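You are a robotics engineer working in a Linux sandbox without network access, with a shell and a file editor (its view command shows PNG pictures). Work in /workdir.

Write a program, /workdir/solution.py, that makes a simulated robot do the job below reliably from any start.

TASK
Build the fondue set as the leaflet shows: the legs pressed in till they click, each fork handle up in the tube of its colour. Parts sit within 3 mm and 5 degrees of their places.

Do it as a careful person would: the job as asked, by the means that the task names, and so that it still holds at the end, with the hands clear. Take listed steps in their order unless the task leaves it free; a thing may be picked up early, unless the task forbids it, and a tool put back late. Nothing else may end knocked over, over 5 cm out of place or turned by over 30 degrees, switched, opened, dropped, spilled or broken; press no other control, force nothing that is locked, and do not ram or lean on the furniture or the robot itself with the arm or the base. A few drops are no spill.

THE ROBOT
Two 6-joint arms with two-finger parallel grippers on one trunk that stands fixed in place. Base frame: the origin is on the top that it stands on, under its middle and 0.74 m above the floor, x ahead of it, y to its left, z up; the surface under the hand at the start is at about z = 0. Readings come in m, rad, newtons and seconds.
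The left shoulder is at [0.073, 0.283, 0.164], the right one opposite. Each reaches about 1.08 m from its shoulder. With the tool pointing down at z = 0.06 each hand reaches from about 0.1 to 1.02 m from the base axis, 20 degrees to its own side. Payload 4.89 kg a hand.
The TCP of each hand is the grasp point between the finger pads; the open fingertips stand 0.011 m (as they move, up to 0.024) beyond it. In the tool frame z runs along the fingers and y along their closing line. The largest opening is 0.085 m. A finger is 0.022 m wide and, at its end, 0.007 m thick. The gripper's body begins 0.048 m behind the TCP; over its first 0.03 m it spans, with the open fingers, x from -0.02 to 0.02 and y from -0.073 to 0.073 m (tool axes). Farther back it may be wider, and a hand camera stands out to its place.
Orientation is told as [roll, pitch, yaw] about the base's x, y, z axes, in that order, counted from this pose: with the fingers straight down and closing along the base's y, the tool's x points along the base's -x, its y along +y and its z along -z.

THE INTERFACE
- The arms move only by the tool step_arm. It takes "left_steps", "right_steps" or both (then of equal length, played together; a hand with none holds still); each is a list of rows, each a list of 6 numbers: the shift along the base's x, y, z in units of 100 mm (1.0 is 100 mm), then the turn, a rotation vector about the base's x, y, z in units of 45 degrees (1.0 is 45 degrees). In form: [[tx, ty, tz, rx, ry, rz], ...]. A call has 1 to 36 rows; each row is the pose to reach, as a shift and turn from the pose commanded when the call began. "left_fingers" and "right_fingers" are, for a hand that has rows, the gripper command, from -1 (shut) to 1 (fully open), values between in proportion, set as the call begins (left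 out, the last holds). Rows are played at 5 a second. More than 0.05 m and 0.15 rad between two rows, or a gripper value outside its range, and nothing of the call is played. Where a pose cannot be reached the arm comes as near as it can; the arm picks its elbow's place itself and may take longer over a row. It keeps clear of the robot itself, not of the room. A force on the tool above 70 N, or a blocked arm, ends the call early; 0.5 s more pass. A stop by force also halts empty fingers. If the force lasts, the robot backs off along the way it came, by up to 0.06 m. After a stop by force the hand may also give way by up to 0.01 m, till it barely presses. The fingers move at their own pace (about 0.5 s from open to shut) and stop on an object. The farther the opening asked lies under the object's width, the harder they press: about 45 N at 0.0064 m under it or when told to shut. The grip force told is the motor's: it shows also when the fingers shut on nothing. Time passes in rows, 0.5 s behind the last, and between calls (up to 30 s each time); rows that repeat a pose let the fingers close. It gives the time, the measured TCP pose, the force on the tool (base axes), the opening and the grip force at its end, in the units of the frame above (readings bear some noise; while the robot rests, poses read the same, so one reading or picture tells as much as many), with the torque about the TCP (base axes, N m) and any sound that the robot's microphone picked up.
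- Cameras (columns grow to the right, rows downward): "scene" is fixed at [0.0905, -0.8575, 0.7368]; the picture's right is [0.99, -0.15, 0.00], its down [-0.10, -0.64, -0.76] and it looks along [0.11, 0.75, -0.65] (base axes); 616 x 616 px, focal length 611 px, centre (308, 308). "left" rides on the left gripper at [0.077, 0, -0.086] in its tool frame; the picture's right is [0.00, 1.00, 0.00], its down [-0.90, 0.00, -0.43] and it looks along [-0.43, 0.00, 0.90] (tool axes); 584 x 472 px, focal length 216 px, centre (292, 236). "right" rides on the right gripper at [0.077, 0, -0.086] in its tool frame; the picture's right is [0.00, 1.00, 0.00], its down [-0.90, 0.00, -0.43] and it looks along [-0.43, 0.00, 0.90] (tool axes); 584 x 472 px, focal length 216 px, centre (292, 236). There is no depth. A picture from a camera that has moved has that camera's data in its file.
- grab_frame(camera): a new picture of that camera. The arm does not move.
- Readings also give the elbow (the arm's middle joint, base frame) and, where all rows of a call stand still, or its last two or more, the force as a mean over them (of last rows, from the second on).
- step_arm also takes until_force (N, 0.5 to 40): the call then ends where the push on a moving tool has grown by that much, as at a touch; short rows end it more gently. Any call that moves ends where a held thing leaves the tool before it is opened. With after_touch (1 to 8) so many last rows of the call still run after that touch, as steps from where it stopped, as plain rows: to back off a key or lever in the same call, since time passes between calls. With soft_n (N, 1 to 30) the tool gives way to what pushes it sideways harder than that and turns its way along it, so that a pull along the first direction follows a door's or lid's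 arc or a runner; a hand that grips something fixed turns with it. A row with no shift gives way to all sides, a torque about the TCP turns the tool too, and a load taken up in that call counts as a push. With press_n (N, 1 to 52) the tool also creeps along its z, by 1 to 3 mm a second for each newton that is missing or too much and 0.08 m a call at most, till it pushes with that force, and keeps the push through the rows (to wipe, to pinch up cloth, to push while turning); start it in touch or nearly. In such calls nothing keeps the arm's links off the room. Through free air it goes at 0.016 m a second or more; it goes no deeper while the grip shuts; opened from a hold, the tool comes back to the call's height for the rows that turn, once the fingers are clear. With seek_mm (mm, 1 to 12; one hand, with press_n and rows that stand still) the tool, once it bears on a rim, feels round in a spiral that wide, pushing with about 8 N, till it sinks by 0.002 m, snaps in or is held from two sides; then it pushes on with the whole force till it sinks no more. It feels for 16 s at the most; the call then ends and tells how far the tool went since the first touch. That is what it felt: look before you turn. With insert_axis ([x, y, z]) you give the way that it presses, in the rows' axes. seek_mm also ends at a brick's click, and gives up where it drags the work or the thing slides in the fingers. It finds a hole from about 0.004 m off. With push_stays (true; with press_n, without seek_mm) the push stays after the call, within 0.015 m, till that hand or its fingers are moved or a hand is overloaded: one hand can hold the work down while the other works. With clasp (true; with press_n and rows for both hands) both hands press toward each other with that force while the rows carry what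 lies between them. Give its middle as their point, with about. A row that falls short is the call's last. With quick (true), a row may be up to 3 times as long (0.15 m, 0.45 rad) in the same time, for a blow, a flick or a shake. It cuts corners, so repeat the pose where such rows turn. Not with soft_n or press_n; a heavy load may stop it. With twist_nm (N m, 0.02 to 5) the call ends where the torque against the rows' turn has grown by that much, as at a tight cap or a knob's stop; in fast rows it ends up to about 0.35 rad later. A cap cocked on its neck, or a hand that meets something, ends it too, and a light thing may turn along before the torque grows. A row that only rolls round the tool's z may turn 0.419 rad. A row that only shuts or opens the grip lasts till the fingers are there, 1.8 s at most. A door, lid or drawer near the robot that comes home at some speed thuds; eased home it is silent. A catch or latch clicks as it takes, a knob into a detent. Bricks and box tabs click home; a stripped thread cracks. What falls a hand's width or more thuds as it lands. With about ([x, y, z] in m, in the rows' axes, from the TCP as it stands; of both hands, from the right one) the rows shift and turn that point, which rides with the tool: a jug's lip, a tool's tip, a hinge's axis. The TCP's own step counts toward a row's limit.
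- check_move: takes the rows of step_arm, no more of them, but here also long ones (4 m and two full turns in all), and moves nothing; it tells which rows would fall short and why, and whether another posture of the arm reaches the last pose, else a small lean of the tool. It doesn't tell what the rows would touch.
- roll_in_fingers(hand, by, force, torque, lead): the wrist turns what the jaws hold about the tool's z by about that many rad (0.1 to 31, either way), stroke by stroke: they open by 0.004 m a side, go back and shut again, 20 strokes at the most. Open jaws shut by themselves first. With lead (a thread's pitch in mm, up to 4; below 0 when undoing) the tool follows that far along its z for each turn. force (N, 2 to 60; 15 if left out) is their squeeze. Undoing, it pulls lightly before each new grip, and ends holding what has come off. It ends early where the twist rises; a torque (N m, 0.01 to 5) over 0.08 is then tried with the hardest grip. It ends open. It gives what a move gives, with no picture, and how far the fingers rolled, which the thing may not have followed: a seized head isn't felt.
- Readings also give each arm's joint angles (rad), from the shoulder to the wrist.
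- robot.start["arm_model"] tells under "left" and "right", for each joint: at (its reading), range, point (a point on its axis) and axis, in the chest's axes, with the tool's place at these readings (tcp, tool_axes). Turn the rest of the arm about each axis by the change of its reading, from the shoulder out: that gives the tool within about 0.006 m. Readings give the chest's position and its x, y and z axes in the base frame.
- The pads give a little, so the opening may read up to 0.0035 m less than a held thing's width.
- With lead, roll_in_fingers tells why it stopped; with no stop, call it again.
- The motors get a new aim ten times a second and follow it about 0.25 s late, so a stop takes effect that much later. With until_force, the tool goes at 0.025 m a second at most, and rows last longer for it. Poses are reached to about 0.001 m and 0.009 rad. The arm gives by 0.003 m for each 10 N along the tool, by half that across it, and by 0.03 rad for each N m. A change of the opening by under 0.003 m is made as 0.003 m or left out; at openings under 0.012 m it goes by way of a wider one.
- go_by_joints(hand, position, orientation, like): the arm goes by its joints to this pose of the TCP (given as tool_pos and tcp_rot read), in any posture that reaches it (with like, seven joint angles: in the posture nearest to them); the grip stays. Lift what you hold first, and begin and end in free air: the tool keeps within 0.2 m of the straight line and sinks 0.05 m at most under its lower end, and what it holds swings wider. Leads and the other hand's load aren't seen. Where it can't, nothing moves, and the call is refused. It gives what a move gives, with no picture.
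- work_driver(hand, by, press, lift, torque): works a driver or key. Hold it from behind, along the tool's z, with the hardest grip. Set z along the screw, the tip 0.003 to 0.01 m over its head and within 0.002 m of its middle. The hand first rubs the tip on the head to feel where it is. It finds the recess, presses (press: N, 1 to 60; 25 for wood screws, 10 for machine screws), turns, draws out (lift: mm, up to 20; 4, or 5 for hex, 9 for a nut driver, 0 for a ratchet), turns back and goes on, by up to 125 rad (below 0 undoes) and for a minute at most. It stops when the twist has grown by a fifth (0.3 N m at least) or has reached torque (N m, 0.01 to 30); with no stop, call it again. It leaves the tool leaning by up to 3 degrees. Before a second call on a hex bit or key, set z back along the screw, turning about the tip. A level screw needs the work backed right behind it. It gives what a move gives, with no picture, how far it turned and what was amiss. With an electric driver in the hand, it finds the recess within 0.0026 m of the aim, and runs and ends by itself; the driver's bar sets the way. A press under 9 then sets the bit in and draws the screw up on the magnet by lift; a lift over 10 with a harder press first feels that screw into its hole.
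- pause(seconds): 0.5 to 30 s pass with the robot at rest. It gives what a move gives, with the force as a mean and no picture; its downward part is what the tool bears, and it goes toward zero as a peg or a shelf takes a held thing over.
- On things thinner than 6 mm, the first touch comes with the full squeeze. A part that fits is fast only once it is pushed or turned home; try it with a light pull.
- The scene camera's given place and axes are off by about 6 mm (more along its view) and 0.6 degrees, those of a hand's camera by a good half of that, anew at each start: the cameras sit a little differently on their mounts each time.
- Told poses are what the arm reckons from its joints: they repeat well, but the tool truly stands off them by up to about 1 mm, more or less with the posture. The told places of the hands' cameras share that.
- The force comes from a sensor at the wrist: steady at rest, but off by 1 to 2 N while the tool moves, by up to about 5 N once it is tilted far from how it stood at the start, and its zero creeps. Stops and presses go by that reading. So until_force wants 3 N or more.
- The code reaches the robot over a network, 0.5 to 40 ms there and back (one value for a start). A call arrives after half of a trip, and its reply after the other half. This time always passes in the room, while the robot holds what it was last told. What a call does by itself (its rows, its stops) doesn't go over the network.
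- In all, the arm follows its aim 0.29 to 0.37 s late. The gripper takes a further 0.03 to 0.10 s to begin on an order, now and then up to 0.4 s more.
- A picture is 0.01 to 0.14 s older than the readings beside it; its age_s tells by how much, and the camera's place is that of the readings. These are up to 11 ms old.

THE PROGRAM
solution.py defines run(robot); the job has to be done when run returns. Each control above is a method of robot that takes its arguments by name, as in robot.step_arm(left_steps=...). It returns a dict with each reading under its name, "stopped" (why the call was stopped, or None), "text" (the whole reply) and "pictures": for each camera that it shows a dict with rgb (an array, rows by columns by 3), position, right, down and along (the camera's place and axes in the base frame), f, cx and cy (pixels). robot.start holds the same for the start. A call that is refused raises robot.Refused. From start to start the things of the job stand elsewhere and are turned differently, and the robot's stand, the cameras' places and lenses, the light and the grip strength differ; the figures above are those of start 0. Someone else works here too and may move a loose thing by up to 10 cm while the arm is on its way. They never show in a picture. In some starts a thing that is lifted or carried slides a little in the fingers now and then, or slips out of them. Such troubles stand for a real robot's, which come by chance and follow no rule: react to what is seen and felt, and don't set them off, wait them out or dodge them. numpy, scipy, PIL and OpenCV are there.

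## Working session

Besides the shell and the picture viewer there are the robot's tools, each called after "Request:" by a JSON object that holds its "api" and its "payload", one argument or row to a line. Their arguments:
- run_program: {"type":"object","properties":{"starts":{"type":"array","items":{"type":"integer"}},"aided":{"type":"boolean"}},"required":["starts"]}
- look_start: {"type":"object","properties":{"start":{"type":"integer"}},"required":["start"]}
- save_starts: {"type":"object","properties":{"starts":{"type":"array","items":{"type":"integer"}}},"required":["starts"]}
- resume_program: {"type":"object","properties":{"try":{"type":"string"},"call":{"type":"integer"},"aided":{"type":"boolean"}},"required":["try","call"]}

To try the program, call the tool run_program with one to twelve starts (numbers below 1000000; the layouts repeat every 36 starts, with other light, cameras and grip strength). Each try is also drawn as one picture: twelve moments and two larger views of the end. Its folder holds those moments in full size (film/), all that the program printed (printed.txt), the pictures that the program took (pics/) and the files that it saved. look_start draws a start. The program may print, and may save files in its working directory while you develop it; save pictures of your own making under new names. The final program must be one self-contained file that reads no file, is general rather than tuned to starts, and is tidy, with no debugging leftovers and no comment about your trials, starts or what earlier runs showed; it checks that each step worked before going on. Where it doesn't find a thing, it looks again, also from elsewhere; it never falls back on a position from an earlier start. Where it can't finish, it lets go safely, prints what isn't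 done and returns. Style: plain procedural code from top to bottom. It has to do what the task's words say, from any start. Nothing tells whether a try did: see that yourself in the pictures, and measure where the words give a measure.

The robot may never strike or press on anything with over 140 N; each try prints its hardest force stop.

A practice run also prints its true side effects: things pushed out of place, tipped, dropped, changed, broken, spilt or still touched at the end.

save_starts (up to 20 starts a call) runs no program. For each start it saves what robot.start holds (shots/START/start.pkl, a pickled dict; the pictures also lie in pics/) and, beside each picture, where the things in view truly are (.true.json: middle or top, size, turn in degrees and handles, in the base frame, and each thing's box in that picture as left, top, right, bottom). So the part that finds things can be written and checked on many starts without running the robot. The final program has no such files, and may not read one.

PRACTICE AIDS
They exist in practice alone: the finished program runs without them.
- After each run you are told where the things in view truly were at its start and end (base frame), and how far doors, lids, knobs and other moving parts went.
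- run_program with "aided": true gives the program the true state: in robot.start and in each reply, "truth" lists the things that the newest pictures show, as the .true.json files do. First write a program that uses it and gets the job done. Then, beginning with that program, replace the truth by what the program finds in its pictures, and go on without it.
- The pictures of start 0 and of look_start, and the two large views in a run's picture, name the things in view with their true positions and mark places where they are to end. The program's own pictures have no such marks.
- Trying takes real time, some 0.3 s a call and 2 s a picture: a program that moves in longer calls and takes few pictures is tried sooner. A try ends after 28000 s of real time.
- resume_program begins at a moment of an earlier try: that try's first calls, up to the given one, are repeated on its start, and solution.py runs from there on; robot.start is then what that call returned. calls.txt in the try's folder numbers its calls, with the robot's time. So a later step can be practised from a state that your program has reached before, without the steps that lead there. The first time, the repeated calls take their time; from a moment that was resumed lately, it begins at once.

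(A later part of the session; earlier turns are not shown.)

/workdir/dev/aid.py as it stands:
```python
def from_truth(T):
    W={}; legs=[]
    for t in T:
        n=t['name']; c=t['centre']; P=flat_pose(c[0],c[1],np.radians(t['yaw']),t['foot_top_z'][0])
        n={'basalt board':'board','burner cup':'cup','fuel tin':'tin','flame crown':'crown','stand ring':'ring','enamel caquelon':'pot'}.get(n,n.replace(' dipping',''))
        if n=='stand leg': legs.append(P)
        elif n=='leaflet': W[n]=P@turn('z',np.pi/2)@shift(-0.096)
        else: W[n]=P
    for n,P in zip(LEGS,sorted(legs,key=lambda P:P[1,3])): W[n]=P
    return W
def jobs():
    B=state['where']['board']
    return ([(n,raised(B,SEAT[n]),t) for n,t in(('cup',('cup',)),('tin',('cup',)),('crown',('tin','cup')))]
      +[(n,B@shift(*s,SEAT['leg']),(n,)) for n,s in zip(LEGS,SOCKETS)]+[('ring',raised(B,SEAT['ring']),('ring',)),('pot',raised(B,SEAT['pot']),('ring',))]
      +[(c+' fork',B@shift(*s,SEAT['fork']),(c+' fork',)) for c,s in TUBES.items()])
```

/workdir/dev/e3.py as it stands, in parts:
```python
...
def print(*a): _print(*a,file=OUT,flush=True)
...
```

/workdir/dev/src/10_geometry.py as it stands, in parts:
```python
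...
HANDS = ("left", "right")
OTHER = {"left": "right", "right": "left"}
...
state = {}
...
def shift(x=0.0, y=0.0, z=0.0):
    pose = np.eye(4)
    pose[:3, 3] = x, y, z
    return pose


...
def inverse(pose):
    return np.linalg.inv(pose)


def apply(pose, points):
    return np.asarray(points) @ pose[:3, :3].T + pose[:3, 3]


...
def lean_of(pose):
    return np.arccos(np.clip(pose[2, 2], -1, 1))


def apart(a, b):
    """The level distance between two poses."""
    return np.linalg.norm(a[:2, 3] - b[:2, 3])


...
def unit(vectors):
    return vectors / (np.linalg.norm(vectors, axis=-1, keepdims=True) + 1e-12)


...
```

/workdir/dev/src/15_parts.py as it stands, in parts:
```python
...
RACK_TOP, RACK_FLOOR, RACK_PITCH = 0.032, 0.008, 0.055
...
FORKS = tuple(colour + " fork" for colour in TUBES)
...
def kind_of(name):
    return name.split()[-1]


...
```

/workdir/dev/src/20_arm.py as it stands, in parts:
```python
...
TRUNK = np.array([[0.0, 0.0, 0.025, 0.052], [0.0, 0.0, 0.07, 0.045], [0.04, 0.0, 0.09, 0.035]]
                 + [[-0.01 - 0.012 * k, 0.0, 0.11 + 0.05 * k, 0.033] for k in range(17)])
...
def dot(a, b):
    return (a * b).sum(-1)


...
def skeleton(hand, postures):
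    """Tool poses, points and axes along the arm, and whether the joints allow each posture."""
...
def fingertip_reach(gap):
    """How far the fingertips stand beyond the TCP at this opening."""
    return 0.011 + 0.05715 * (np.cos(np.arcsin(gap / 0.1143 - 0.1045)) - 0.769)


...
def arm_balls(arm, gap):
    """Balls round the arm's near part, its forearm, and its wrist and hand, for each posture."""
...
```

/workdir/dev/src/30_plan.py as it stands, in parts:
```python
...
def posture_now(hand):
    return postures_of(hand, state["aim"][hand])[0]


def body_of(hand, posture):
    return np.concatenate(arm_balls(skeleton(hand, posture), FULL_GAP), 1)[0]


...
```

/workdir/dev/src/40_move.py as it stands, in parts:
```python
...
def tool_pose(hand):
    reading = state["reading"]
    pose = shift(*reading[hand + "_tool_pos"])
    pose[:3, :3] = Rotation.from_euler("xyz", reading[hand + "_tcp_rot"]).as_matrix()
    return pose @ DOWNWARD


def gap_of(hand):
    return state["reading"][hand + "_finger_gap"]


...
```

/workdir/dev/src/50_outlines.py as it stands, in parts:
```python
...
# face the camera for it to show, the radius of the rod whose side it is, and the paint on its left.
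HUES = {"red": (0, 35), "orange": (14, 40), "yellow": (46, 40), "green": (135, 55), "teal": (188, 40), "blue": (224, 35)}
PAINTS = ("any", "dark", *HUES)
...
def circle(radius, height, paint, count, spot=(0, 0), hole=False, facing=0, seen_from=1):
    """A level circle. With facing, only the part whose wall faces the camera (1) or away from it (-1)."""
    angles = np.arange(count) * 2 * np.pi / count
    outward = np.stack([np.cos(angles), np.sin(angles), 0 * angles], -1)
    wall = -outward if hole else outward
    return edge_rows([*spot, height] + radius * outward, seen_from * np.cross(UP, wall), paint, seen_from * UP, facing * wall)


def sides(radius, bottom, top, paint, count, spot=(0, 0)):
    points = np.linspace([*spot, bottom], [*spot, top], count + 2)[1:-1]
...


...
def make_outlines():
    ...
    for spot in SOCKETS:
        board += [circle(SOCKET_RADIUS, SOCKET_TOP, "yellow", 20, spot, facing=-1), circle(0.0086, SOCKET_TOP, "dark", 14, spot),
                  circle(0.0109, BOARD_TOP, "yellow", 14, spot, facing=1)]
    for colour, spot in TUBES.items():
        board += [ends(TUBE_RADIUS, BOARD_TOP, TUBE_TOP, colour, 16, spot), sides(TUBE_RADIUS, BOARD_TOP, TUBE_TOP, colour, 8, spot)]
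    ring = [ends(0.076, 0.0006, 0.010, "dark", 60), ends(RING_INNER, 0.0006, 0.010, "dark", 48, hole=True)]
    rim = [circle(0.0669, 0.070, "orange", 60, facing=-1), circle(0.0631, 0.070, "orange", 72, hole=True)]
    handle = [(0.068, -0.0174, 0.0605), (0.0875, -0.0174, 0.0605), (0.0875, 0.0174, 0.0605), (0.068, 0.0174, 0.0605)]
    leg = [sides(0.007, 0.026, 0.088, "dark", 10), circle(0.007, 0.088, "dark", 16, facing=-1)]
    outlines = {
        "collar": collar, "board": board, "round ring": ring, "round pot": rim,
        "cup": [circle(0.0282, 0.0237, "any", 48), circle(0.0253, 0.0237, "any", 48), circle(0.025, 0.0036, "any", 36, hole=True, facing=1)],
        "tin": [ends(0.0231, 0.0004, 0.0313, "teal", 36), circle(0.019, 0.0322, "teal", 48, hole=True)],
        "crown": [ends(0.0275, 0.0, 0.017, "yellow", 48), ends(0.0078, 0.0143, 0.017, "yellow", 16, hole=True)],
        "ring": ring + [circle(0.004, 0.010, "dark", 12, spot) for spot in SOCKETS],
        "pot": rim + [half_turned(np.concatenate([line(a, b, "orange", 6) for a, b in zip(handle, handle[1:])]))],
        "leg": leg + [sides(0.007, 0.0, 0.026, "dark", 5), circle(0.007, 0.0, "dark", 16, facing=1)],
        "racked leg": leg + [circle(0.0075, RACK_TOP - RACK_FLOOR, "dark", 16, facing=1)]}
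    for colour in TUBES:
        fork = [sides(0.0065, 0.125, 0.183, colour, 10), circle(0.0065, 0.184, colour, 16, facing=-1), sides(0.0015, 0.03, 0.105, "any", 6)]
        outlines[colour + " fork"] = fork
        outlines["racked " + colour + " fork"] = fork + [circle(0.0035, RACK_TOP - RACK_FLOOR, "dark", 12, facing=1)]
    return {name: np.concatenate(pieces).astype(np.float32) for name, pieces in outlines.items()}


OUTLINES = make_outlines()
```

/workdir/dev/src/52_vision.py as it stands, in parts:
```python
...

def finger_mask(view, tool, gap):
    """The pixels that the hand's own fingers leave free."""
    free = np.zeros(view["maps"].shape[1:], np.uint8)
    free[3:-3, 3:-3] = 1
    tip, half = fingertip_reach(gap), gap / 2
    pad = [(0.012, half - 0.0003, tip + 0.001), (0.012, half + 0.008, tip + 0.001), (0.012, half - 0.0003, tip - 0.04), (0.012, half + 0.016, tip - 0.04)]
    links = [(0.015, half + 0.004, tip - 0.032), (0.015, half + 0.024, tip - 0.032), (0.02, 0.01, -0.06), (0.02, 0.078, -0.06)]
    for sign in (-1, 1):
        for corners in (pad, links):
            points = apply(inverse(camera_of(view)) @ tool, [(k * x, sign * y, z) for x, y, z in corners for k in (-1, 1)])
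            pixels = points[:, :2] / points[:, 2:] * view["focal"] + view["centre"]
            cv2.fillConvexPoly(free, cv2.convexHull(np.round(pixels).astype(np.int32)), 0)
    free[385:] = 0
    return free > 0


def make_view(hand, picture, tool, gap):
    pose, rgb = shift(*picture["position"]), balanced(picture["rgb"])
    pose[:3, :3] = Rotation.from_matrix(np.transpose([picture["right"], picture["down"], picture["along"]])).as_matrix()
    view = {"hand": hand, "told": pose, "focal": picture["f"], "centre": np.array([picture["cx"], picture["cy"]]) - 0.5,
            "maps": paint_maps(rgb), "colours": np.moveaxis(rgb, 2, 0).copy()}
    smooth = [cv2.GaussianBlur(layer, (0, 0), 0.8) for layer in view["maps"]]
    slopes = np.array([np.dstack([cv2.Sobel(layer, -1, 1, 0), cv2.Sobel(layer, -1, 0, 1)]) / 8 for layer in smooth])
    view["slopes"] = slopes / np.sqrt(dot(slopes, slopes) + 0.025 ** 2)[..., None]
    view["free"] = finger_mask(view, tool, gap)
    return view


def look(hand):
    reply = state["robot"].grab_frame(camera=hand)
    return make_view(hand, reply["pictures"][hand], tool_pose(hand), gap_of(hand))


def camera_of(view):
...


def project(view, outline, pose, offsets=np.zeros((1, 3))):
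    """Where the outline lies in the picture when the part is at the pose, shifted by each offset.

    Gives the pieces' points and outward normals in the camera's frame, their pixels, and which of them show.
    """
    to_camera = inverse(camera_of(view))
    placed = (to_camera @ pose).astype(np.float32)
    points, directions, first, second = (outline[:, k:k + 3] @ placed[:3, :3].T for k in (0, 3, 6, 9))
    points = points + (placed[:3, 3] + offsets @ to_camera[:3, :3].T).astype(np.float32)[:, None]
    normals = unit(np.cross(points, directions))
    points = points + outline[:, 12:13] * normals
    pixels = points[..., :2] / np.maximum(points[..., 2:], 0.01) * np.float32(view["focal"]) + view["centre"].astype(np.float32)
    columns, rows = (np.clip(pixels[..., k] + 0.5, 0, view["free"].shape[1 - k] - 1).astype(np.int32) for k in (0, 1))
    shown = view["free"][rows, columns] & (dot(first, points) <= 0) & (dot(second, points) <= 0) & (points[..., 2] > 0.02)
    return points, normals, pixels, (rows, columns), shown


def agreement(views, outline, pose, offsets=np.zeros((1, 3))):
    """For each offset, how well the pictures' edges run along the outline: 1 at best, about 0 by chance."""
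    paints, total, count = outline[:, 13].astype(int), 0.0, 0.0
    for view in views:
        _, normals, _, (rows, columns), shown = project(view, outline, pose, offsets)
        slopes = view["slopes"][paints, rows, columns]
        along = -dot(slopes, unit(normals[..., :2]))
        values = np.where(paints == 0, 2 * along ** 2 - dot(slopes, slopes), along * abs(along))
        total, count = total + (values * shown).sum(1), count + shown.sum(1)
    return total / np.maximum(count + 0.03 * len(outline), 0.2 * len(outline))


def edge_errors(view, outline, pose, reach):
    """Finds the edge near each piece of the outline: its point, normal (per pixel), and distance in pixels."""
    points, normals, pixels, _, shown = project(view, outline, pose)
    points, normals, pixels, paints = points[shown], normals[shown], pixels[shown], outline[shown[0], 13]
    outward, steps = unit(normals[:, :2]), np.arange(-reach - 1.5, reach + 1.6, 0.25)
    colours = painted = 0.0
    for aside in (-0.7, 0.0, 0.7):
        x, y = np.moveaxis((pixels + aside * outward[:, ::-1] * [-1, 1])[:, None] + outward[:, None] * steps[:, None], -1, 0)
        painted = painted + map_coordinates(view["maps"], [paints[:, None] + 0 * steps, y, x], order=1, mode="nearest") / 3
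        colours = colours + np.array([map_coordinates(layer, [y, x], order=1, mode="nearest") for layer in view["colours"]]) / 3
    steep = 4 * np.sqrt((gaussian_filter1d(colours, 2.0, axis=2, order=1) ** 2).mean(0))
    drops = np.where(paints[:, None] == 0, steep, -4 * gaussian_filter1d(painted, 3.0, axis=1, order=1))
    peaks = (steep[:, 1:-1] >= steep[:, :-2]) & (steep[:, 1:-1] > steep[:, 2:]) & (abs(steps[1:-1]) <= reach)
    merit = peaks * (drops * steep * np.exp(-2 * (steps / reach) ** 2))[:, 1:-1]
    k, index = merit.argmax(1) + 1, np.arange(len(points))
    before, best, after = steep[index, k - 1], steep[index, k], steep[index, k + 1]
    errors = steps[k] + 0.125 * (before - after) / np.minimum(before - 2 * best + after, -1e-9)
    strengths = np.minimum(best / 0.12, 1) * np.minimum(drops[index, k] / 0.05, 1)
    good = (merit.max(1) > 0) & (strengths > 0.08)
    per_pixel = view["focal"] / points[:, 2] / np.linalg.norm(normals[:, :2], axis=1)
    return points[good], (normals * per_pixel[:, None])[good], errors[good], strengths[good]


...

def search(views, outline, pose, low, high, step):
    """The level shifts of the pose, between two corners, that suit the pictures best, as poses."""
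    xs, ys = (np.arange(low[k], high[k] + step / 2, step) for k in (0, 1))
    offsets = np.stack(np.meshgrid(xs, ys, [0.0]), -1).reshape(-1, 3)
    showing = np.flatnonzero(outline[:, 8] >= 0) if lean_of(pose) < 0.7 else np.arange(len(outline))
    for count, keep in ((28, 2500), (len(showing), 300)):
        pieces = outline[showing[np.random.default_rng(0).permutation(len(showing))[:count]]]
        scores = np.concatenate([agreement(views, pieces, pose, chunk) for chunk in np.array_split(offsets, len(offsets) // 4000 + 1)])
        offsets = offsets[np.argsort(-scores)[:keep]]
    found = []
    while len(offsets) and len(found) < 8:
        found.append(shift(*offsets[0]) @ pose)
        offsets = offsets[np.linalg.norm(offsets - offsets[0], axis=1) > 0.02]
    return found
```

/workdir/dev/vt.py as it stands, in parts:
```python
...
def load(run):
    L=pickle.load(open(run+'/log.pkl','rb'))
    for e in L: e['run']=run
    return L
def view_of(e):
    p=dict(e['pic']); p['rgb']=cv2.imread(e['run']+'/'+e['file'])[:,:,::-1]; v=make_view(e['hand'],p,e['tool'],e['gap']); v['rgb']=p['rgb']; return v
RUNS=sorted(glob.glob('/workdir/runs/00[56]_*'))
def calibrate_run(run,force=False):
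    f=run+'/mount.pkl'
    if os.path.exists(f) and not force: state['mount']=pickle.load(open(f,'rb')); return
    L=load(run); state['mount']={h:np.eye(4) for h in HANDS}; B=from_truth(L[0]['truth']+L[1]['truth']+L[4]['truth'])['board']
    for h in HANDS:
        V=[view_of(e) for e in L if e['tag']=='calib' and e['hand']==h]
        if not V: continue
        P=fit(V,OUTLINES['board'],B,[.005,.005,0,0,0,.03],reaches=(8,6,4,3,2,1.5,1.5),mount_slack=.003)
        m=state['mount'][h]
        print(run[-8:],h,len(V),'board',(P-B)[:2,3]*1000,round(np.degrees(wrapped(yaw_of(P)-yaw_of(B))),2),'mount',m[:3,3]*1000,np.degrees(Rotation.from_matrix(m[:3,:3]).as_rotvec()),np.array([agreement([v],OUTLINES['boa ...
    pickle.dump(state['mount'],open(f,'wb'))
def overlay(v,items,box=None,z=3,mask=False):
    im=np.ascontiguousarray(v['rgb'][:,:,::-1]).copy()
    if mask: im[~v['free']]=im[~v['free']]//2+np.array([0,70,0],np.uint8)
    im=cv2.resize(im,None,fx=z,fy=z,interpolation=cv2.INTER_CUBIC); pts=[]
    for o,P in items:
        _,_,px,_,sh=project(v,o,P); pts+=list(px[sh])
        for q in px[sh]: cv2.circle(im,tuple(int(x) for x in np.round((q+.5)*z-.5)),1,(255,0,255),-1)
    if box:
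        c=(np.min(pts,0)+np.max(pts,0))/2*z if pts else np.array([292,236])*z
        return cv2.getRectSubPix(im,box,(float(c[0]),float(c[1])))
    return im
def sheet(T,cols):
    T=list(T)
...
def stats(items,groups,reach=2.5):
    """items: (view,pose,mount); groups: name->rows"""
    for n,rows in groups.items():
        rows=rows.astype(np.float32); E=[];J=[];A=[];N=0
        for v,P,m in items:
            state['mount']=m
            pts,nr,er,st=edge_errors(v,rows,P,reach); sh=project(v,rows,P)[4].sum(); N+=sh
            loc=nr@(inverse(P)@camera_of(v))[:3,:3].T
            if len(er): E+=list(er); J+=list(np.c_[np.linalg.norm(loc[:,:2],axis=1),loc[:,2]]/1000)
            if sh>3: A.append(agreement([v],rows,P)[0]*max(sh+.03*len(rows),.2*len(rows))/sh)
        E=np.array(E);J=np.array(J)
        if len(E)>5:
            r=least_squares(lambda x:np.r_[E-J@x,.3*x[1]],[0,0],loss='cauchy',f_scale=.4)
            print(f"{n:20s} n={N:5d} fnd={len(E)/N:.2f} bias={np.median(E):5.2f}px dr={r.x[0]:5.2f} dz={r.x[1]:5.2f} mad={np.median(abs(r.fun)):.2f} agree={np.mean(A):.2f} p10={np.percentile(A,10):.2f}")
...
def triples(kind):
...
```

View /tmp/f.jpg

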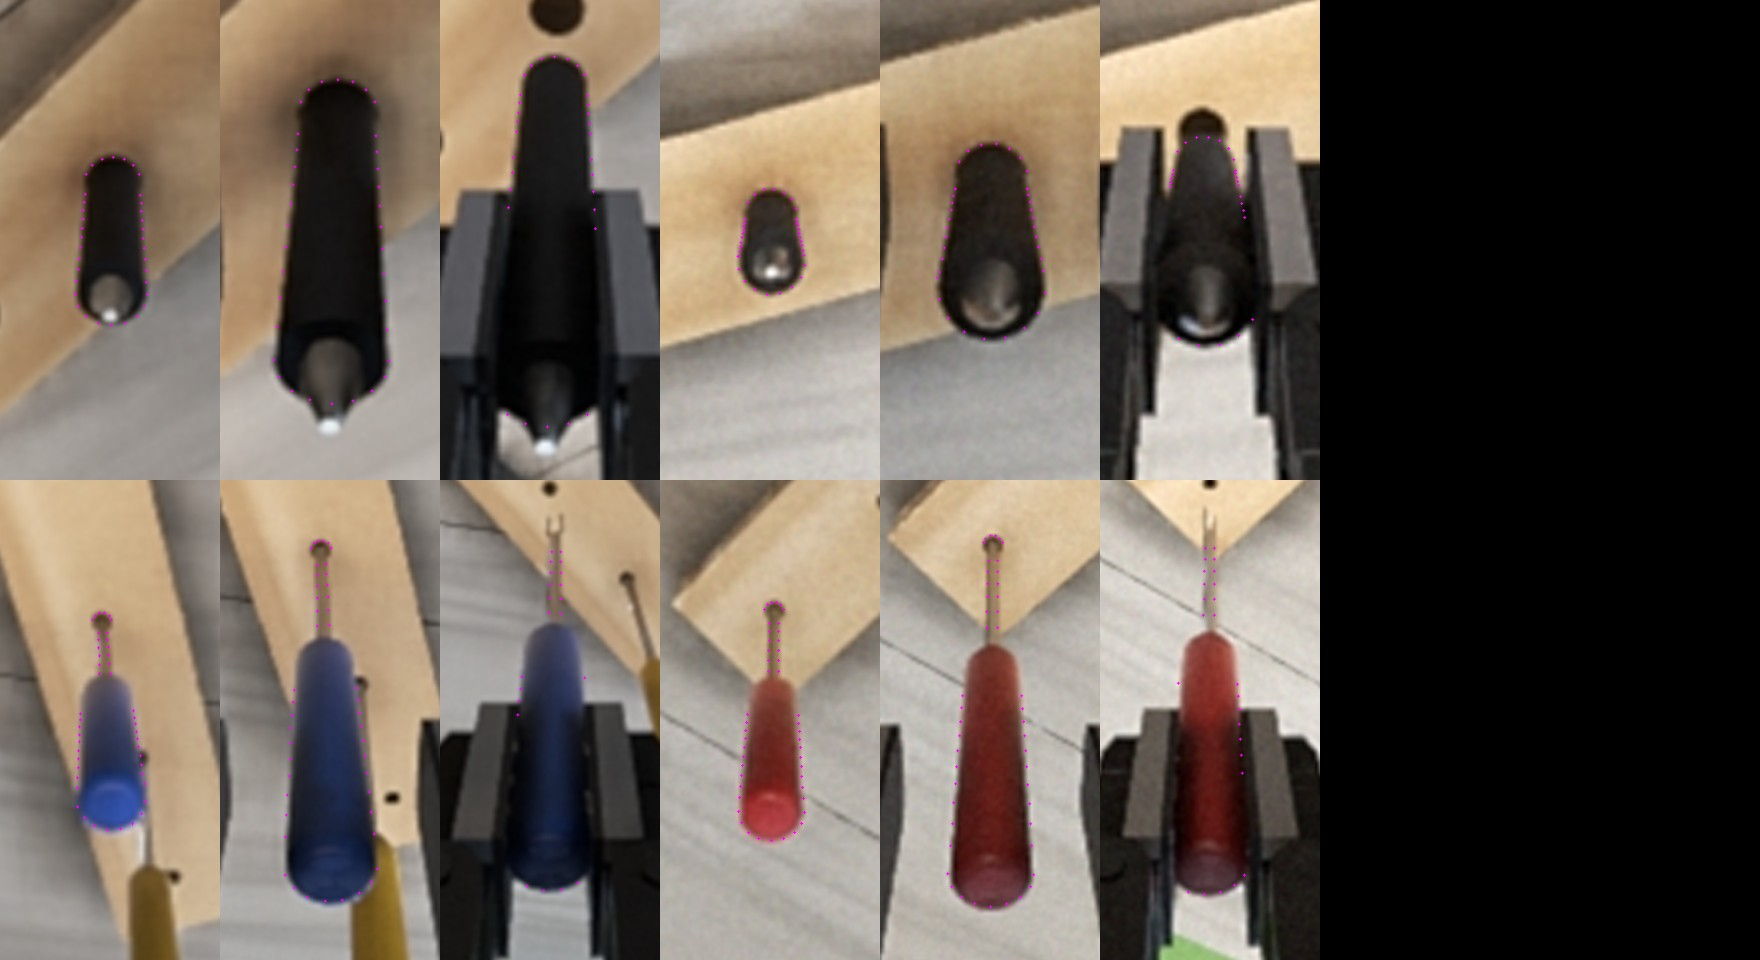

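```bash
cd /workdir; cat > /tmp/t6.py <<'E'
exec(open('/workdir/dev/vt.py').read())
I=[]
for n,P,E in triples('leg'):
    V=[view_of(e) for e in E[:3]]; Q=fit(V[:2],OUTLINES['racked leg'],P,[.003,.003,0,.02,.02,0]); h0=inverse(E[1]['tool'])@Q
    I.append((V[2],fit(V[2:],OUTLINES['leg'],E[2]['tool']@h0,[0,.002,0,.01,0,0],pivot=E[2]['tool']),dict(state['mount'])))
stats(I,{'bot':circle(.007,0,'dark',16,facing=1),'top':circle(.007,.088,'dark',16,facing=-1)})
I={}
for n,P,E in triples('fork'):
    V=[view_of(e) for e in E[:2]]; Q=fit(V,OUTLINES['racked '+n],P,[.005,.005,0,.04,.04,0],reaches=(8,6,4,3,2,1.5)); I.setdefault(n[:-5],[]).extend((v,Q,dict(state['mount'])) for v in V)
for c in I: stats(I[c],{c+'bot':circle(.0055,.102,c,16,facing=1),'botany':circle(.0055,.102,'any',16,facing=1),'top':circle(.0062,.1844,c,16,facing=-1),'any':sides(.0061,.11,.18,'any',8),'53':sides(.0053,.11,.18,c,8)},3)
E
OPENBLAS_NUM_THREADS=1 python /tmp/t6.py | cut -c1-175
```

```text
bot                  n=  155 fnd=0.98 bias=-0.41px dr=-0.35 dz= 0.06 mad=0.16 agree=0.91 p10=0.82
top                  n=  106 fnd=0.84 bias= 0.02px dr=-0.21 dz= 0.29 mad=0.34 agree=0.69 p10=0.53
redbot               n=  102 fnd=0.24 bias=-2.67px dr=-3.22 dz=-1.36 mad=0.28 agree=0.00 p10=0.00
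botany               n=  102 fnd=0.62 bias=-0.75px dr=-3.93 dz=-9.97 mad=1.02 agree=-0.14 p10=-0.27
top                  n=  122 fnd=0.97 bias= 0.03px dr=-0.10 dz= 0.20 mad=0.16 agree=0.69 p10=0.31
any                  n=  224 fnd=1.00 bias=-0.03px dr= 0.02 dz=-0.00 mad=0.27 agree=0.90 p10=0.87
53                   n=  224 fnd=1.00 bias= 1.02px dr= 0.82 dz= 0.00 mad=0.27 agree=0.85 p10=0.81
botany               n=   92 fnd=0.65 bias=-1.58px dr=-3.28 dz=-8.22 mad=1.06 agree=-0.18 p10=-0.23
top                  n=  100 fnd=0.91 bias= 0.02px dr= 0.06 dz=-0.13 mad=0.26 agree=0.53 p10=0.13
any                  n=  192 fnd=1.00 bias=-0.08px dr=-0.05 dz=-0.00 mad=0.25 agree=0.89 p10=0.82
53                   n=  192 fnd=0.51 bias= 0.90px dr= 0.75 dz=-0.00 mad=0.27 agree=0.27 p10=0.19
botany               n=   92 fnd=0.65 bias=-1.04px dr=-2.66 dz=-6.36 mad=1.04 agree=-0.18 p10=-0.27
top                  n=  100 fnd=1.00 bias= 0.07px dr=-0.02 dz= 0.04 mad=0.25 agree=0.90 p10=0.82
any                  n=  192 fnd=1.00 bias=-0.04px dr=-0.01 dz= 0.00 mad=0.27 agree=0.87 p10=0.77
53                   n=  192 fnd=0.78 bias= 0.94px dr= 0.77 dz= 0.00 mad=0.30 agree=0.56 p10=0.44
yellowbot            n=   73 fnd=0.32 bias=-2.38px dr=-2.68 dz=-0.22 mad=0.28 agree=-0.00 p10=-0.04
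botany               n=   73 fnd=0.59 bias=-1.99px dr=-3.60 dz=-7.22 mad=0.60 agree=-0.20 p10=-0.23
top                  n=   87 fnd=1.00 bias=-0.02px dr= 0.01 dz=-0.07 mad=0.25 agree=0.82 p10=0.66
any                  n=  160 fnd=1.00 bias=-0.13px dr=-0.06 dz= 0.00 mad=0.34 agree=0.75 p10=0.62
53                   n=  160 fnd=1.00 bias= 0.89px dr= 0.72 dz= 0.00 mad=0.32 agree=0.79 p10=0.70
```

```bash
cd /workdir; cat > /tmp/t6.py <<'E'
exec(open('/workdir/dev/vt.py').read())
I={}
for n,P,E in triples('fork'):
    V=[view_of(e) for e in E[:2]]; Q=fit(V,OUTLINES['racked '+n],P,[.005,.005,0,.04,.04,0],reaches=(8,6,4,3,2,1.5)); I.setdefault(n[:-5],[]).extend((v,Q,dict(state['mount'])) for v in V)
for c in I: stats(I[c],{c+str(z):circle(.0055,z,c,16,facing=1) for z in(.115,.12)},3)
v=I['green'][1][0]; state['mount']=I['green'][1][2]
px=project(v,sides(0,.12,.185,'any',6).astype(np.float32),I['green'][1][1])[2][0][:6].round().astype(int)
for x,y in px[::2]: print([tuple(v['rgb'][y,x+k]) for k in(-6,-3,0,3,6)].__repr__().replace('np.uint8',''))
E
OPENBLAS_NUM_THREADS=1 python /tmp/t6.py | cut -c1-175
```

```text
red0.115             n=  102 fnd=1.00 bias=-0.24px dr=-0.09 dz= 0.36 mad=0.23 agree=0.79 p10=0.69
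red0.12              n=  102 fnd=1.00 bias= 1.22px dr=-0.21 dz=-4.62 mad=0.26 agree=0.70 p10=0.58
green0.115           n=   92 fnd=0.07 bias=-0.29px dr=-1.01 dz=-2.37 mad=0.19 agree=0.01 p10=0.00
green0.12            n=   92 fnd=0.10 bias= 0.57px dr= 0.15 dz=-3.44 mad=0.52 agree=0.05 p10=0.00
blue0.115            n=   92 fnd=0.40 bias=-0.28px dr=-0.30 dz=-0.08 mad=0.23 agree=0.10 p10=0.00
blue0.12             n=   92 fnd=0.41 bias= 1.52px dr= 0.34 dz=-3.26 mad=0.30 agree=0.24 p10=0.00
yellow0.115          n=   73 fnd=1.00 bias=-0.19px dr=-0.17 dz=-0.03 mad=0.17 agree=0.72 p10=0.59
yellow0.12           n=   73 fnd=1.00 bias= 1.08px dr=-0.17 dz=-4.50 mad=0.21 agree=0.59 p10=0.48
[((53), (62), (47)), ((40), (53), (36)), ((39), (55), (37)), ((42), (61), (41)), ((52), (71), (52))]
[((35), (45), (31)), ((29), (44), (27)), ((27), (44), (26)), ((27), (42), (27)), ((31), (43), (30))]
[((24), (33), (20)), ((23), (37), (21)), ((24), (41), (24)), ((22), (40), (24)), ((22), (37), (23))]
```

```bash
cd /workdir; python - <<'E'
f='dev/src/50_outlines.py'; s=open(f).read()
s=s.replace('"green": (135, 55)','"green": (125, 65)').replace('"blue": (224, 35)','"blue": (226, 42)')
s=s.replace('''        fork = [sides(0.0065, 0.125, 0.183, colour, 10), circle(0.0065, 0.184, colour, 16, facing=-1), sides(0.0015, 0.03, 0.105, "any", 6)]
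''','''        fork = [sides(0.0056, 0.125, 0.185, colour, 9), sides(0.0061, 0.115, 0.185, "any", 5), sides(0.0017, 0.03, 0.112, "any", 5),
                circle(0.0062, 0.1844, colour, 16, facing=-1), circle(0.0053, 0.115, "any", 12, facing=1)]
''')
s=s.replace("circle(0.0035, RACK_TOP - RACK_FLOOR, \"dark\", 12, facing=1)","circle(0.0035, RACK_TOP - RACK_FLOOR, \"dark\", 14, facing=1)")
s=s.replace('sides(0.007, 0.026, 0.088, "dark", 10), circle(0.007, 0.088','sides(0.0069, 0.026, 0.088, "dark", 10), circle(0.0069, 0.088').replace('sides(0.007, 0.0, 0.026, "dark", 5), circle(0.007, 0.0,','sides(0.0069, 0.0, 0.026, "dark", 5), circle(0.0066, 0.0,')
open(f,'w').write(s)
E
cat > /tmp/t7.py <<'E'
exec(open('/workdir/dev/vt.py').read())
NEAR=np.stack(np.meshgrid(*[np.arange(-3,4)*.002]*2,[0.]),-1).reshape(-1,3)
for r in RUNS:
    L=load(r); state['mount']={h:np.eye(4) for h in HANDS}; V=[view_of(e) for e in L[:5]]
    W=from_truth({(t['name'],tuple(t['centre'])):t for e in L[:5] for t in e['truth']}.values()); t0=time.time(); print(r[-8:])
    for o,n,z in [('collar','board',0),('cup','cup',0),('tin','tin',0),('crown','crown',0),('round ring','ring',0),('round pot','pot',0),('racked leg','leg',.008)]+[('racked '+f,f,.008) for f in FORKS]:
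        Cn=[P for v in V for P in search([v],OUTLINES[o],shift(z=z),(-.05,-.75),(.62,.75),.004)[:5]]
        S=np.array([[agreement([v],OUTLINES[o],P,NEAR).max() for v in V] for P in Cn]); R=np.sort(S,1)[:,-2:].mean(1)
        Ts=[P for m,P in W.items() if m==n or kind_of(m)==n=='leg']
        d=np.array([min([apart(P,Q) for Q in Ts]+[9]) for P in Cn]); f=np.argmax(np.where(d>.02,R,-1))
        tr=[max([R[k] for k,P in enumerate(Cn) if apart(P,Q)<.012]+[0]) for Q in Ts]
        if not tr or min(tr)<R[f]+.25: print('  ',o,'true',np.array(tr),'false %.2f'%R[f],Cn[f][:2,3],min(W,key=lambda m:apart(W[m],Cn[f])),S[f])
    print('  time',round(time.time()-t0,1))
E
OPENBLAS_NUM_THREADS=1 python /tmp/t7.py | cut -c1-175
```

```text
_start16
   cup true [0.67] false 0.59 [ 0.33 -0.1 ] board [0.44 0.55 0.47 0.59 0.6 ]
   racked leg true [0.93 0.89 0.87] false 0.79 [ 0.57 -0.56] pot [0.   0.8  0.   0.79 0.  ]
   racked red fork true [0.74] false 0.61 [0.27 0.31] green fork [0.27 0.   0.47 0.   0.74]
   racked green fork true [0.66] false 0.56 [0.42 0.37] red fork [0.31 0.   0.32 0.   0.8 ]
   racked blue fork true [0.54] false 0.61 [0.27 0.31] green fork [0.27 0.   0.47 0.   0.74]
   racked yellow fork true [0.77] false 0.61 [0.27 0.31] green fork [0.16 0.   0.47 0.   0.74]
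  time 31.9
6_start0
   cup true [0.63] false 0.57 [ 0.36 -0.02] board [0.56 0.51 0.58 0.46 0.48]
   racked leg true [0.92 0.9  0.91] false 0.79 [0.43 0.07] board [0.39 0.   0.26 0.76 0.83]
   racked red fork true [0.72] false 0.55 [0.37 0.4 ] blue fork [0.42 0.64 0.24 0.   0.46]
   racked green fork true [0.65] false 0.66 [0.47 0.43] red fork [0.64 0.43 0.37 0.   0.67]
   racked blue fork true [0.73] false 0.66 [0.47 0.43] red fork [0.64 0.43 0.37 0.   0.67]
   racked yellow fork true [0.72] false 0.66 [0.47 0.43] red fork [0.64 0.42 0.37 0.   0.67]
  time 37.7
6_start1
   cup true [0.64] false 0.60 [ 0.59 -0.23] leaflet [0.6  0.22 0.59 0.08 0.25]
   racked leg true [0.9  0.92 0.9 ] false 0.85 [0.35 0.29] red fork [0.85 0.01 0.85 0.   0.08]
   racked red fork true [0.73] false 0.61 [0.26 0.27] yellow fork [0.37 0.46 0.37 0.   0.75]
   racked green fork true [0.63] false 0.61 [0.26 0.27] yellow fork [0.37 0.46 0.37 0.   0.75]
   racked blue fork true [0.76] false 0.61 [0.26 0.27] yellow fork [0.37 0.46 0.37 0.   0.75]
   racked yellow fork true [0.76] false 0.60 [ 0.56 -0.27] crown [0.59 0.09 0.61 0.09 0.13]
  time 35.1
_start13
   cup true [0.6] false 0.56 [ 0.26 -0.05] board [0.54 0.53 0.57 0.54 0.55]
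   racked leg true [0.9  0.9  0.89] false 0.86 [ 0.19 -0.15] board [0.89 0.4  0.   0.37 0.82]
   racked red fork true [0.78] false 0.65 [0.35 0.37] yellow fork [0.28 0.66 0.07 0.   0.65]
   racked green fork true [0.5] false 0.67 [0.4  0.35] red fork [0.26 0.63 0.08 0.   0.71]
   racked blue fork true [0.71] false 0.67 [0.4  0.35] red fork [0.26 0.63 0.08 0.   0.71]
   racked yellow fork true [0.7] false 0.67 [0.4  0.35] red fork [0.26 0.63 0.1  0.   0.71]
  time 39.7
6_start2
   cup true [0.64] false 0.56 [0.17 0.01] tin [0.3  0.47 0.   0.29 0.66]
   racked leg true [0.9  0.88 0.87] false 0.78 [0.37 0.24] board [ 0.08  0.55 -0.01  0.86  0.7 ]
   racked green fork true [0.7] false 0.45 [ 0.45 -0.48] crown [0.   0.73 0.   0.16 0.18]
  time 31.7
6_start4
   cup true [0.48] false 0.54 [0.34 0.07] board [0.45 0.46 0.56 0.52 0.5 ]
   racked leg true [0.82 0.74 0.77] false 0.85 [0.28 0.17] first leg [0.41 0.75 0.38 0.89 0.81]
  time 32.4
6_start9
   cup true [0.62] false 0.54 [ 0.21 -0.12] board [0.41 0.55 0.   0.54 0.54]
   racked leg true [0.88 0.89 0.72] false 0.79 [ 0.32 -0.09] board [ 0.05  0.81  0.26  0.77 -0.  ]
   racked green fork true [0.65] false 0.55 [0.47 0.32] red fork [0.27 0.58 0.12 0.38 0.52]
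   racked blue fork true [0.73] false 0.55 [0.47 0.32] red fork [0.27 0.58 0.12 0.38 0.52]
   racked yellow fork true [0.7] false 0.55 [0.47 0.32] red fork [0.27 0.58 0.12 0.38 0.52]
  time 32.2
```

```bash
cd /workdir; python - <<'E'
f='dev/src/52_vision.py'; s=open(f).read()
a=s.index("def project("); b=s.index("def edge_errors")
s=s[:a]+'''def project(view, outline, pose, offsets=np.zeros((1, 3))):
    """Where the outline lies in the picture when the part is at the pose, shifted by each offset.

    Gives the pieces' points and outward normals in the camera's frame and their pixels, each as an array of
    coordinates by offsets by pieces, then the pixels' numbers, and which pieces show.
    """
    to_camera = inverse(camera_of(view))
    placed = (to_camera @ pose).astype(np.float32)
    points, directions, first, second = ((placed[:3, :3] @ outline[:, k:k + 3].T)[:, None] for k in (0, 3, 6, 9))
    points = points + (placed[:3, 3] + offsets @ to_camera[:3, :3].T).T.astype(np.float32)[:, :, None]
    normals = np.array([points[k - 2] * directions[k - 1] - points[k - 1] * directions[k - 2] for k in range(3)])
    normals /= np.sqrt((normals ** 2).sum(0) + 1e-12)
    points += outline[:, 12] * normals
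    pixels = points[:2] * (view["focal"] / np.maximum(points[2], 0.001)) + view["centre"][:, None, None]
    height, width = view["free"].shape
    numbers = np.clip(pixels[1] + 0.5, 0, height - 1).astype(np.int32) * width + np.clip(pixels[0] + 0.5, 0, width - 1).astype(np.int32)
    shown = view["free"].take(numbers) & ((first * points).sum(0) <= 0) & ((second * points).sum(0) <= 0)
    return points, normals, pixels, numbers, shown


def agreement(view, outline, pose, offsets=np.zeros((1, 3))):
    """For each offset, how well the picture's edges run along the outline (1 at best), and how much of it shows."""
    paints = outline[:, 13].astype(np.int32)
    _, normals, _, numbers, shown = project(view, outline, pose, offsets)
    slopes = view["slopes"].take(numbers + paints * view["free"].size, axis=1)
    along = -(slopes * normals[:2]).sum(0) / np.sqrt((normals[:2] ** 2).sum(0) + 1e-12)
    values = np.where(paints == 0, 2 * along ** 2 - (slopes ** 2).sum(0), along * abs(along))
    full = np.where(outline[:, 8] < 0, 0, np.where(outline[:, 9:12].any(1), 0.5, 1)).sum()
    return (values * shown).sum(1) / np.maximum(shown.sum(1), 0.5 * full), np.minimum(shown.sum(1) / full, 1)


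'''+s[b:]
s=s.replace("points[shown], normals[shown], pixels[shown], outline[shown[0], 13]","points[:, shown].T, normals[:, shown].T, pixels[:, shown].T, outline[shown[0], 13]")
s=s.replace('''    slopes = np.array([np.dstack([cv2.Sobel(layer, -1, 1, 0), cv2.Sobel(layer, -1, 0, 1)]) / 8 for layer in smooth])
    view["slopes"] = slopes / np.sqrt(dot(slopes, slopes) + 0.025 ** 2)[..., None]
    view["free"] = finger_mask(view, tool, gap)
''','''    slopes = np.array([[cv2.Sobel(layer, -1, k, 1 - k) / 8 for layer in smooth] for k in (1, 0)]).reshape(2, -1)
    view["slopes"] = slopes / np.sqrt((slopes ** 2).sum(0) + 0.025 ** 2)
    view["free"] = free_pixels(view, tool, gap, postures)
''')
s=s.replace('"focal": picture["f"], "centre": np.array([picture["cx"], picture["cy"]]) - 0.5,','"focal": float(picture["f"]), "centre": np.float32([picture["cx"], picture["cy"]]) - 0.5,')
s=s.replace("def make_view(hand, picture, tool, gap):","def make_view(hand, picture, tool, gap, postures):")
s=s.replace("tool_pose(hand), gap_of(hand))","tool_pose(hand), gap_of(hand), {side: posture_now(side) for side in HANDS})")
a=s.index("def finger_mask"); b=s.index("def make_view")
s=s[:a]+'''def free_pixels(view, tool, gap, postures):
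    """The pixels that the robot's own fingers and arms leave free."""
    free = np.zeros(view["maps"].shape[1:], np.uint8)
    free[3:385, 3:-3] = 1
    tip, half, to_camera = fingertip_reach(gap), gap / 2, inverse(camera_of(view))
    pad = [(0.012, half - 0.0003, tip + 0.001), (0.012, half + 0.008, tip + 0.001), (0.012, half - 0.0003, tip - 0.04), (0.012, half + 0.016, tip - 0.04)]
    links = [(0.015, half + 0.004, tip - 0.032), (0.015, half + 0.02, tip - 0.032), (0.02, 0.01, -0.06), (0.018, 0.05 + 0.3 * half, -0.06)]
    shapes = [apply(to_camera @ tool, [(k * x, sign * y, z) for x, y, z in corners for k in (-1, 1)])
              for sign in (-1, 1) for corners in (pad, links)]
    own = np.concatenate(arm_balls(skeleton(view["hand"], postures[view["hand"]]), gap)[:2], 1)[0]
    around = unit(np.random.default_rng(0).normal(size=(60, 3)))
    for ball in np.concatenate([own, body_of(OTHER[view["hand"]], postures[OTHER[view["hand"]]]), TRUNK]):
        shapes.append(apply(to_camera, ball[:3] + ball[3] * around))
    for points in shapes:
        if points[:, 2].min() > 0.005:
            pixels = points[:, :2] / points[:, 2:] * view["focal"] + view["centre"]
            cv2.fillConvexPoly(free, cv2.convexHull(np.round(pixels).astype(np.int32)), 0)
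    return free > 0


'''+s[b:]
a=s.index("def search(")
s=s[:a]+'''def search(view, outline, pose, low, high, step):
    """The level shifts of the pose, between two corners, that suit the picture best, as poses."""
    xs, ys = (np.arange(low[k], high[k] + step / 2, step) for k in (0, 1))
    offsets = np.stack(np.meshgrid(xs, ys, [0.0]), -1).reshape(-1, 3)
    outline = outline[outline[:, 8] >= 0] if lean_of(pose) < 0.7 else outline
    mixed = outline[np.random.default_rng(0).permutation(len(outline))]
    for count, keep in ((12, len(offsets) // 6 + 1000), (36, 1000), (len(mixed), 300)):
        scores = [agreement(view, mixed[:count], pose, chunk)[0] for chunk in np.array_split(offsets, len(offsets) // 2000 + 1)]
        offsets = offsets[np.argsort(-np.concatenate(scores))[:keep]]
    found = []
    while len(offsets) and len(found) < 5:
        found.append(shift(*offsets[0]) @ pose)
        offsets = offsets[np.linalg.norm(offsets - offsets[0], axis=1) > 0.02]
    return found


'''
open(f,'w').write(s)
f='dev/vt.py'; s=open(f).read()
s=s.replace("v=make_view(e['hand'],p,e['tool'],e['gap'])","v=make_view(e['hand'],p,e['tool'],e['gap'],e['q'])")
s=s.replace("    for e in L: e['run']=run\n","    for e in L: e['run']=run\n    state['base']={'left':np.array([.06,.42,0]),'right':np.array([.06,-.42,0])}\n    for e in L[:2]: state['base'][e['hand']]=state['base'][e['hand']]+(e['tool']-skeleton(e['hand'],e['q'][e['hand']])['poses'][0])[:3,3]*[1,1,0]\n")
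s=s.replace("agreement([v],OUTLINES['board'],P)[0]","agreement(v,OUTLINES['board'],P)[0][0]").replace("agreement([v],rows,P)[0]*max(sh+.03*len(rows),.2*len(rows))/sh","agreement(v,rows,P)[0][0]")
s=s.replace("_,_,px,_,sh=project(v,o,P); pts+=list(px[sh])\n        for q in px[sh]:","_,_,px,_,sh=project(v,o,P); pts+=list(px[:,sh].T)\n        for q in px[:,sh].T:")
open(f,'w').write(s)
f='dev/src/50_outlines.py'; s=open(f).read()
s=s.replace('''        fork = [sides(0.0056, 0.125, 0.185, colour, 9), sides(0.0061, 0.115, 0.185, "any", 5), sides(0.0017, 0.03, 0.112, "any", 5),
                circle(0.0062, 0.1844, colour, 16, facing=-1), circle(0.0053, 0.115, "any", 12, facing=1)]
''','''        outlines[colour + " handle"] = [sides(0.0056, 0.125, 0.185, colour, 9), circle(0.0062, 0.1844, colour, 20, facing=-1)]
        fork = outlines[colour + " handle"] + [sides(0.0061, 0.115, 0.185, "any", 5), sides(0.0017, 0.03, 0.112, "any", 5),
                                               circle(0.0053, 0.115, "any", 12, facing=1)]
''')
open(f,'w').write(s)
E
cat > /tmp/t7.py <<'E'
exec(open('/workdir/dev/vt.py').read())
NEAR=np.stack(np.meshgrid(*[np.arange(-3,4)*.002]*2,[0.]),-1).reshape(-1,3)
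def rate(V,o,P):
    A=[agreement(v,OUTLINES[o],P,NEAR) for v in V]; s=np.array([a[0].max() for a in A]); w=np.array([a[1].mean() for a in A])**2
    return (s*w).sum()/(w.sum()+.4),np.where(w>.1,s,np.nan)
for r in RUNS:
    L=load(r); state['mount']={h:np.eye(4) for h in HANDS}; V=[view_of(e) for e in L[:5]]
    W=from_truth({(t['name'],tuple(t['centre'])):t for e in L[:5] for t in e['truth']}.values()); t0=time.time(); print(r[-8:])
    for o,n,z in [('collar','board',0),('cup','cup',0),('tin','tin',0),('crown','crown',0),('round ring','ring',0),('round pot','pot',0),('racked leg','leg',.008)]+[(f[:-4]+'handle',f,.008) for f in FORKS]:
        Cn=[P for v in V for P in search(v,OUTLINES[o],shift(z=z),(-.05,-.75),(.62,.75),.004)]
        RS=[rate(V,o,P) for P in Cn]; R=np.array([x[0] for x in RS])
        if 'handle' in o: R=np.sqrt(np.maximum(R,0)*np.maximum([rate(V,'racked '+n,P)[0] for P in Cn],0))
        Ts=[P for m,P in W.items() if m==n or kind_of(m)==n=='leg']
        d=np.array([min([apart(P,Q) for Q in Ts]+[9]) for P in Cn])
        ok=np.array([n!='cup' or all(apart(P,W[m])>.04 for m in('board','tin','crown') if m in W) for P in Cn]); f=np.argmax(np.where((d>.025)&ok,R,-1))
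        tr=[max([R[k] for k,P in enumerate(Cn) if apart(P,Q)<.012]+[0]) for Q in Ts]
        if not tr or min(tr)<R[f]+.22: print('  ',o,'true',np.array(tr),'false %.2f'%R[f],Cn[f][:2,3],min(W,key=lambda m:apart(W[m],Cn[f])),RS[f][1])
    print('  time',round(time.time()-t0,1))
    if r.endswith('t1'): sheet([overlay(v,[],z=1,mask=True)[:400] for v in V],3)
E
OPENBLAS_NUM_THREADS=1 python /tmp/t7.py | cut -c1-175
```

```text
_start16
   racked leg true [0.81 0.7  0.66] false 0.64 [ 0.27 -0.21] crown [0.71 0.79  nan 0.81 0.55]
   blue handle true [0.54] false 0.34 [ 0.26 -0.23] cup [ nan 0.8   nan 0.66 0.03]
  time 7.0
6_start0
   racked leg true [0.83 0.8  0.79] false 0.61 [ 0.28 -0.13] board [0.45 0.85  nan 0.75 0.62]
  time 7.3
6_start1
   racked leg true [0.82 0.78 0.79] false 0.59 [ 0.2  -0.29] board [0.53 0.71 0.54 0.67 0.78]
  time 6.8
_start13
   cup true [0.5] false 0.33 [ 0.59 -0.27] leaflet [0.09 0.42 0.16 0.48 0.53]
   racked leg true [0.77 0.79 0.83] false 0.61 [ 0.19 -0.17] board [0.7  0.7   nan 0.81 0.12]
   green handle true [0.46] false 0.25 [ 0.17 -0.16] board [ nan 0.77  nan 0.    nan]
  time 7.1
6_start2
   cup true [0.44] false 0.24 [ 0.57 -0.15] leaflet [0.43 0.09 0.43 0.07 0.28]
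   racked leg true [0.75 0.69 0.67] false 0.48 [0.38 0.27] board [0.84 0.21 0.57  nan 0.52]
  time 6.9
6_start4
   racked leg true [0.71 0.65 0.67] false 0.63 [0.41 0.17] board [0.85 0.6  0.78 0.5  0.66]
  time 8.5
6_start9
   racked leg true [0.75 0.7  0.65] false 0.60 [ 0.33 -0.07] board [0.41 0.69 0.64 0.67 0.86]
  time 11.6
```

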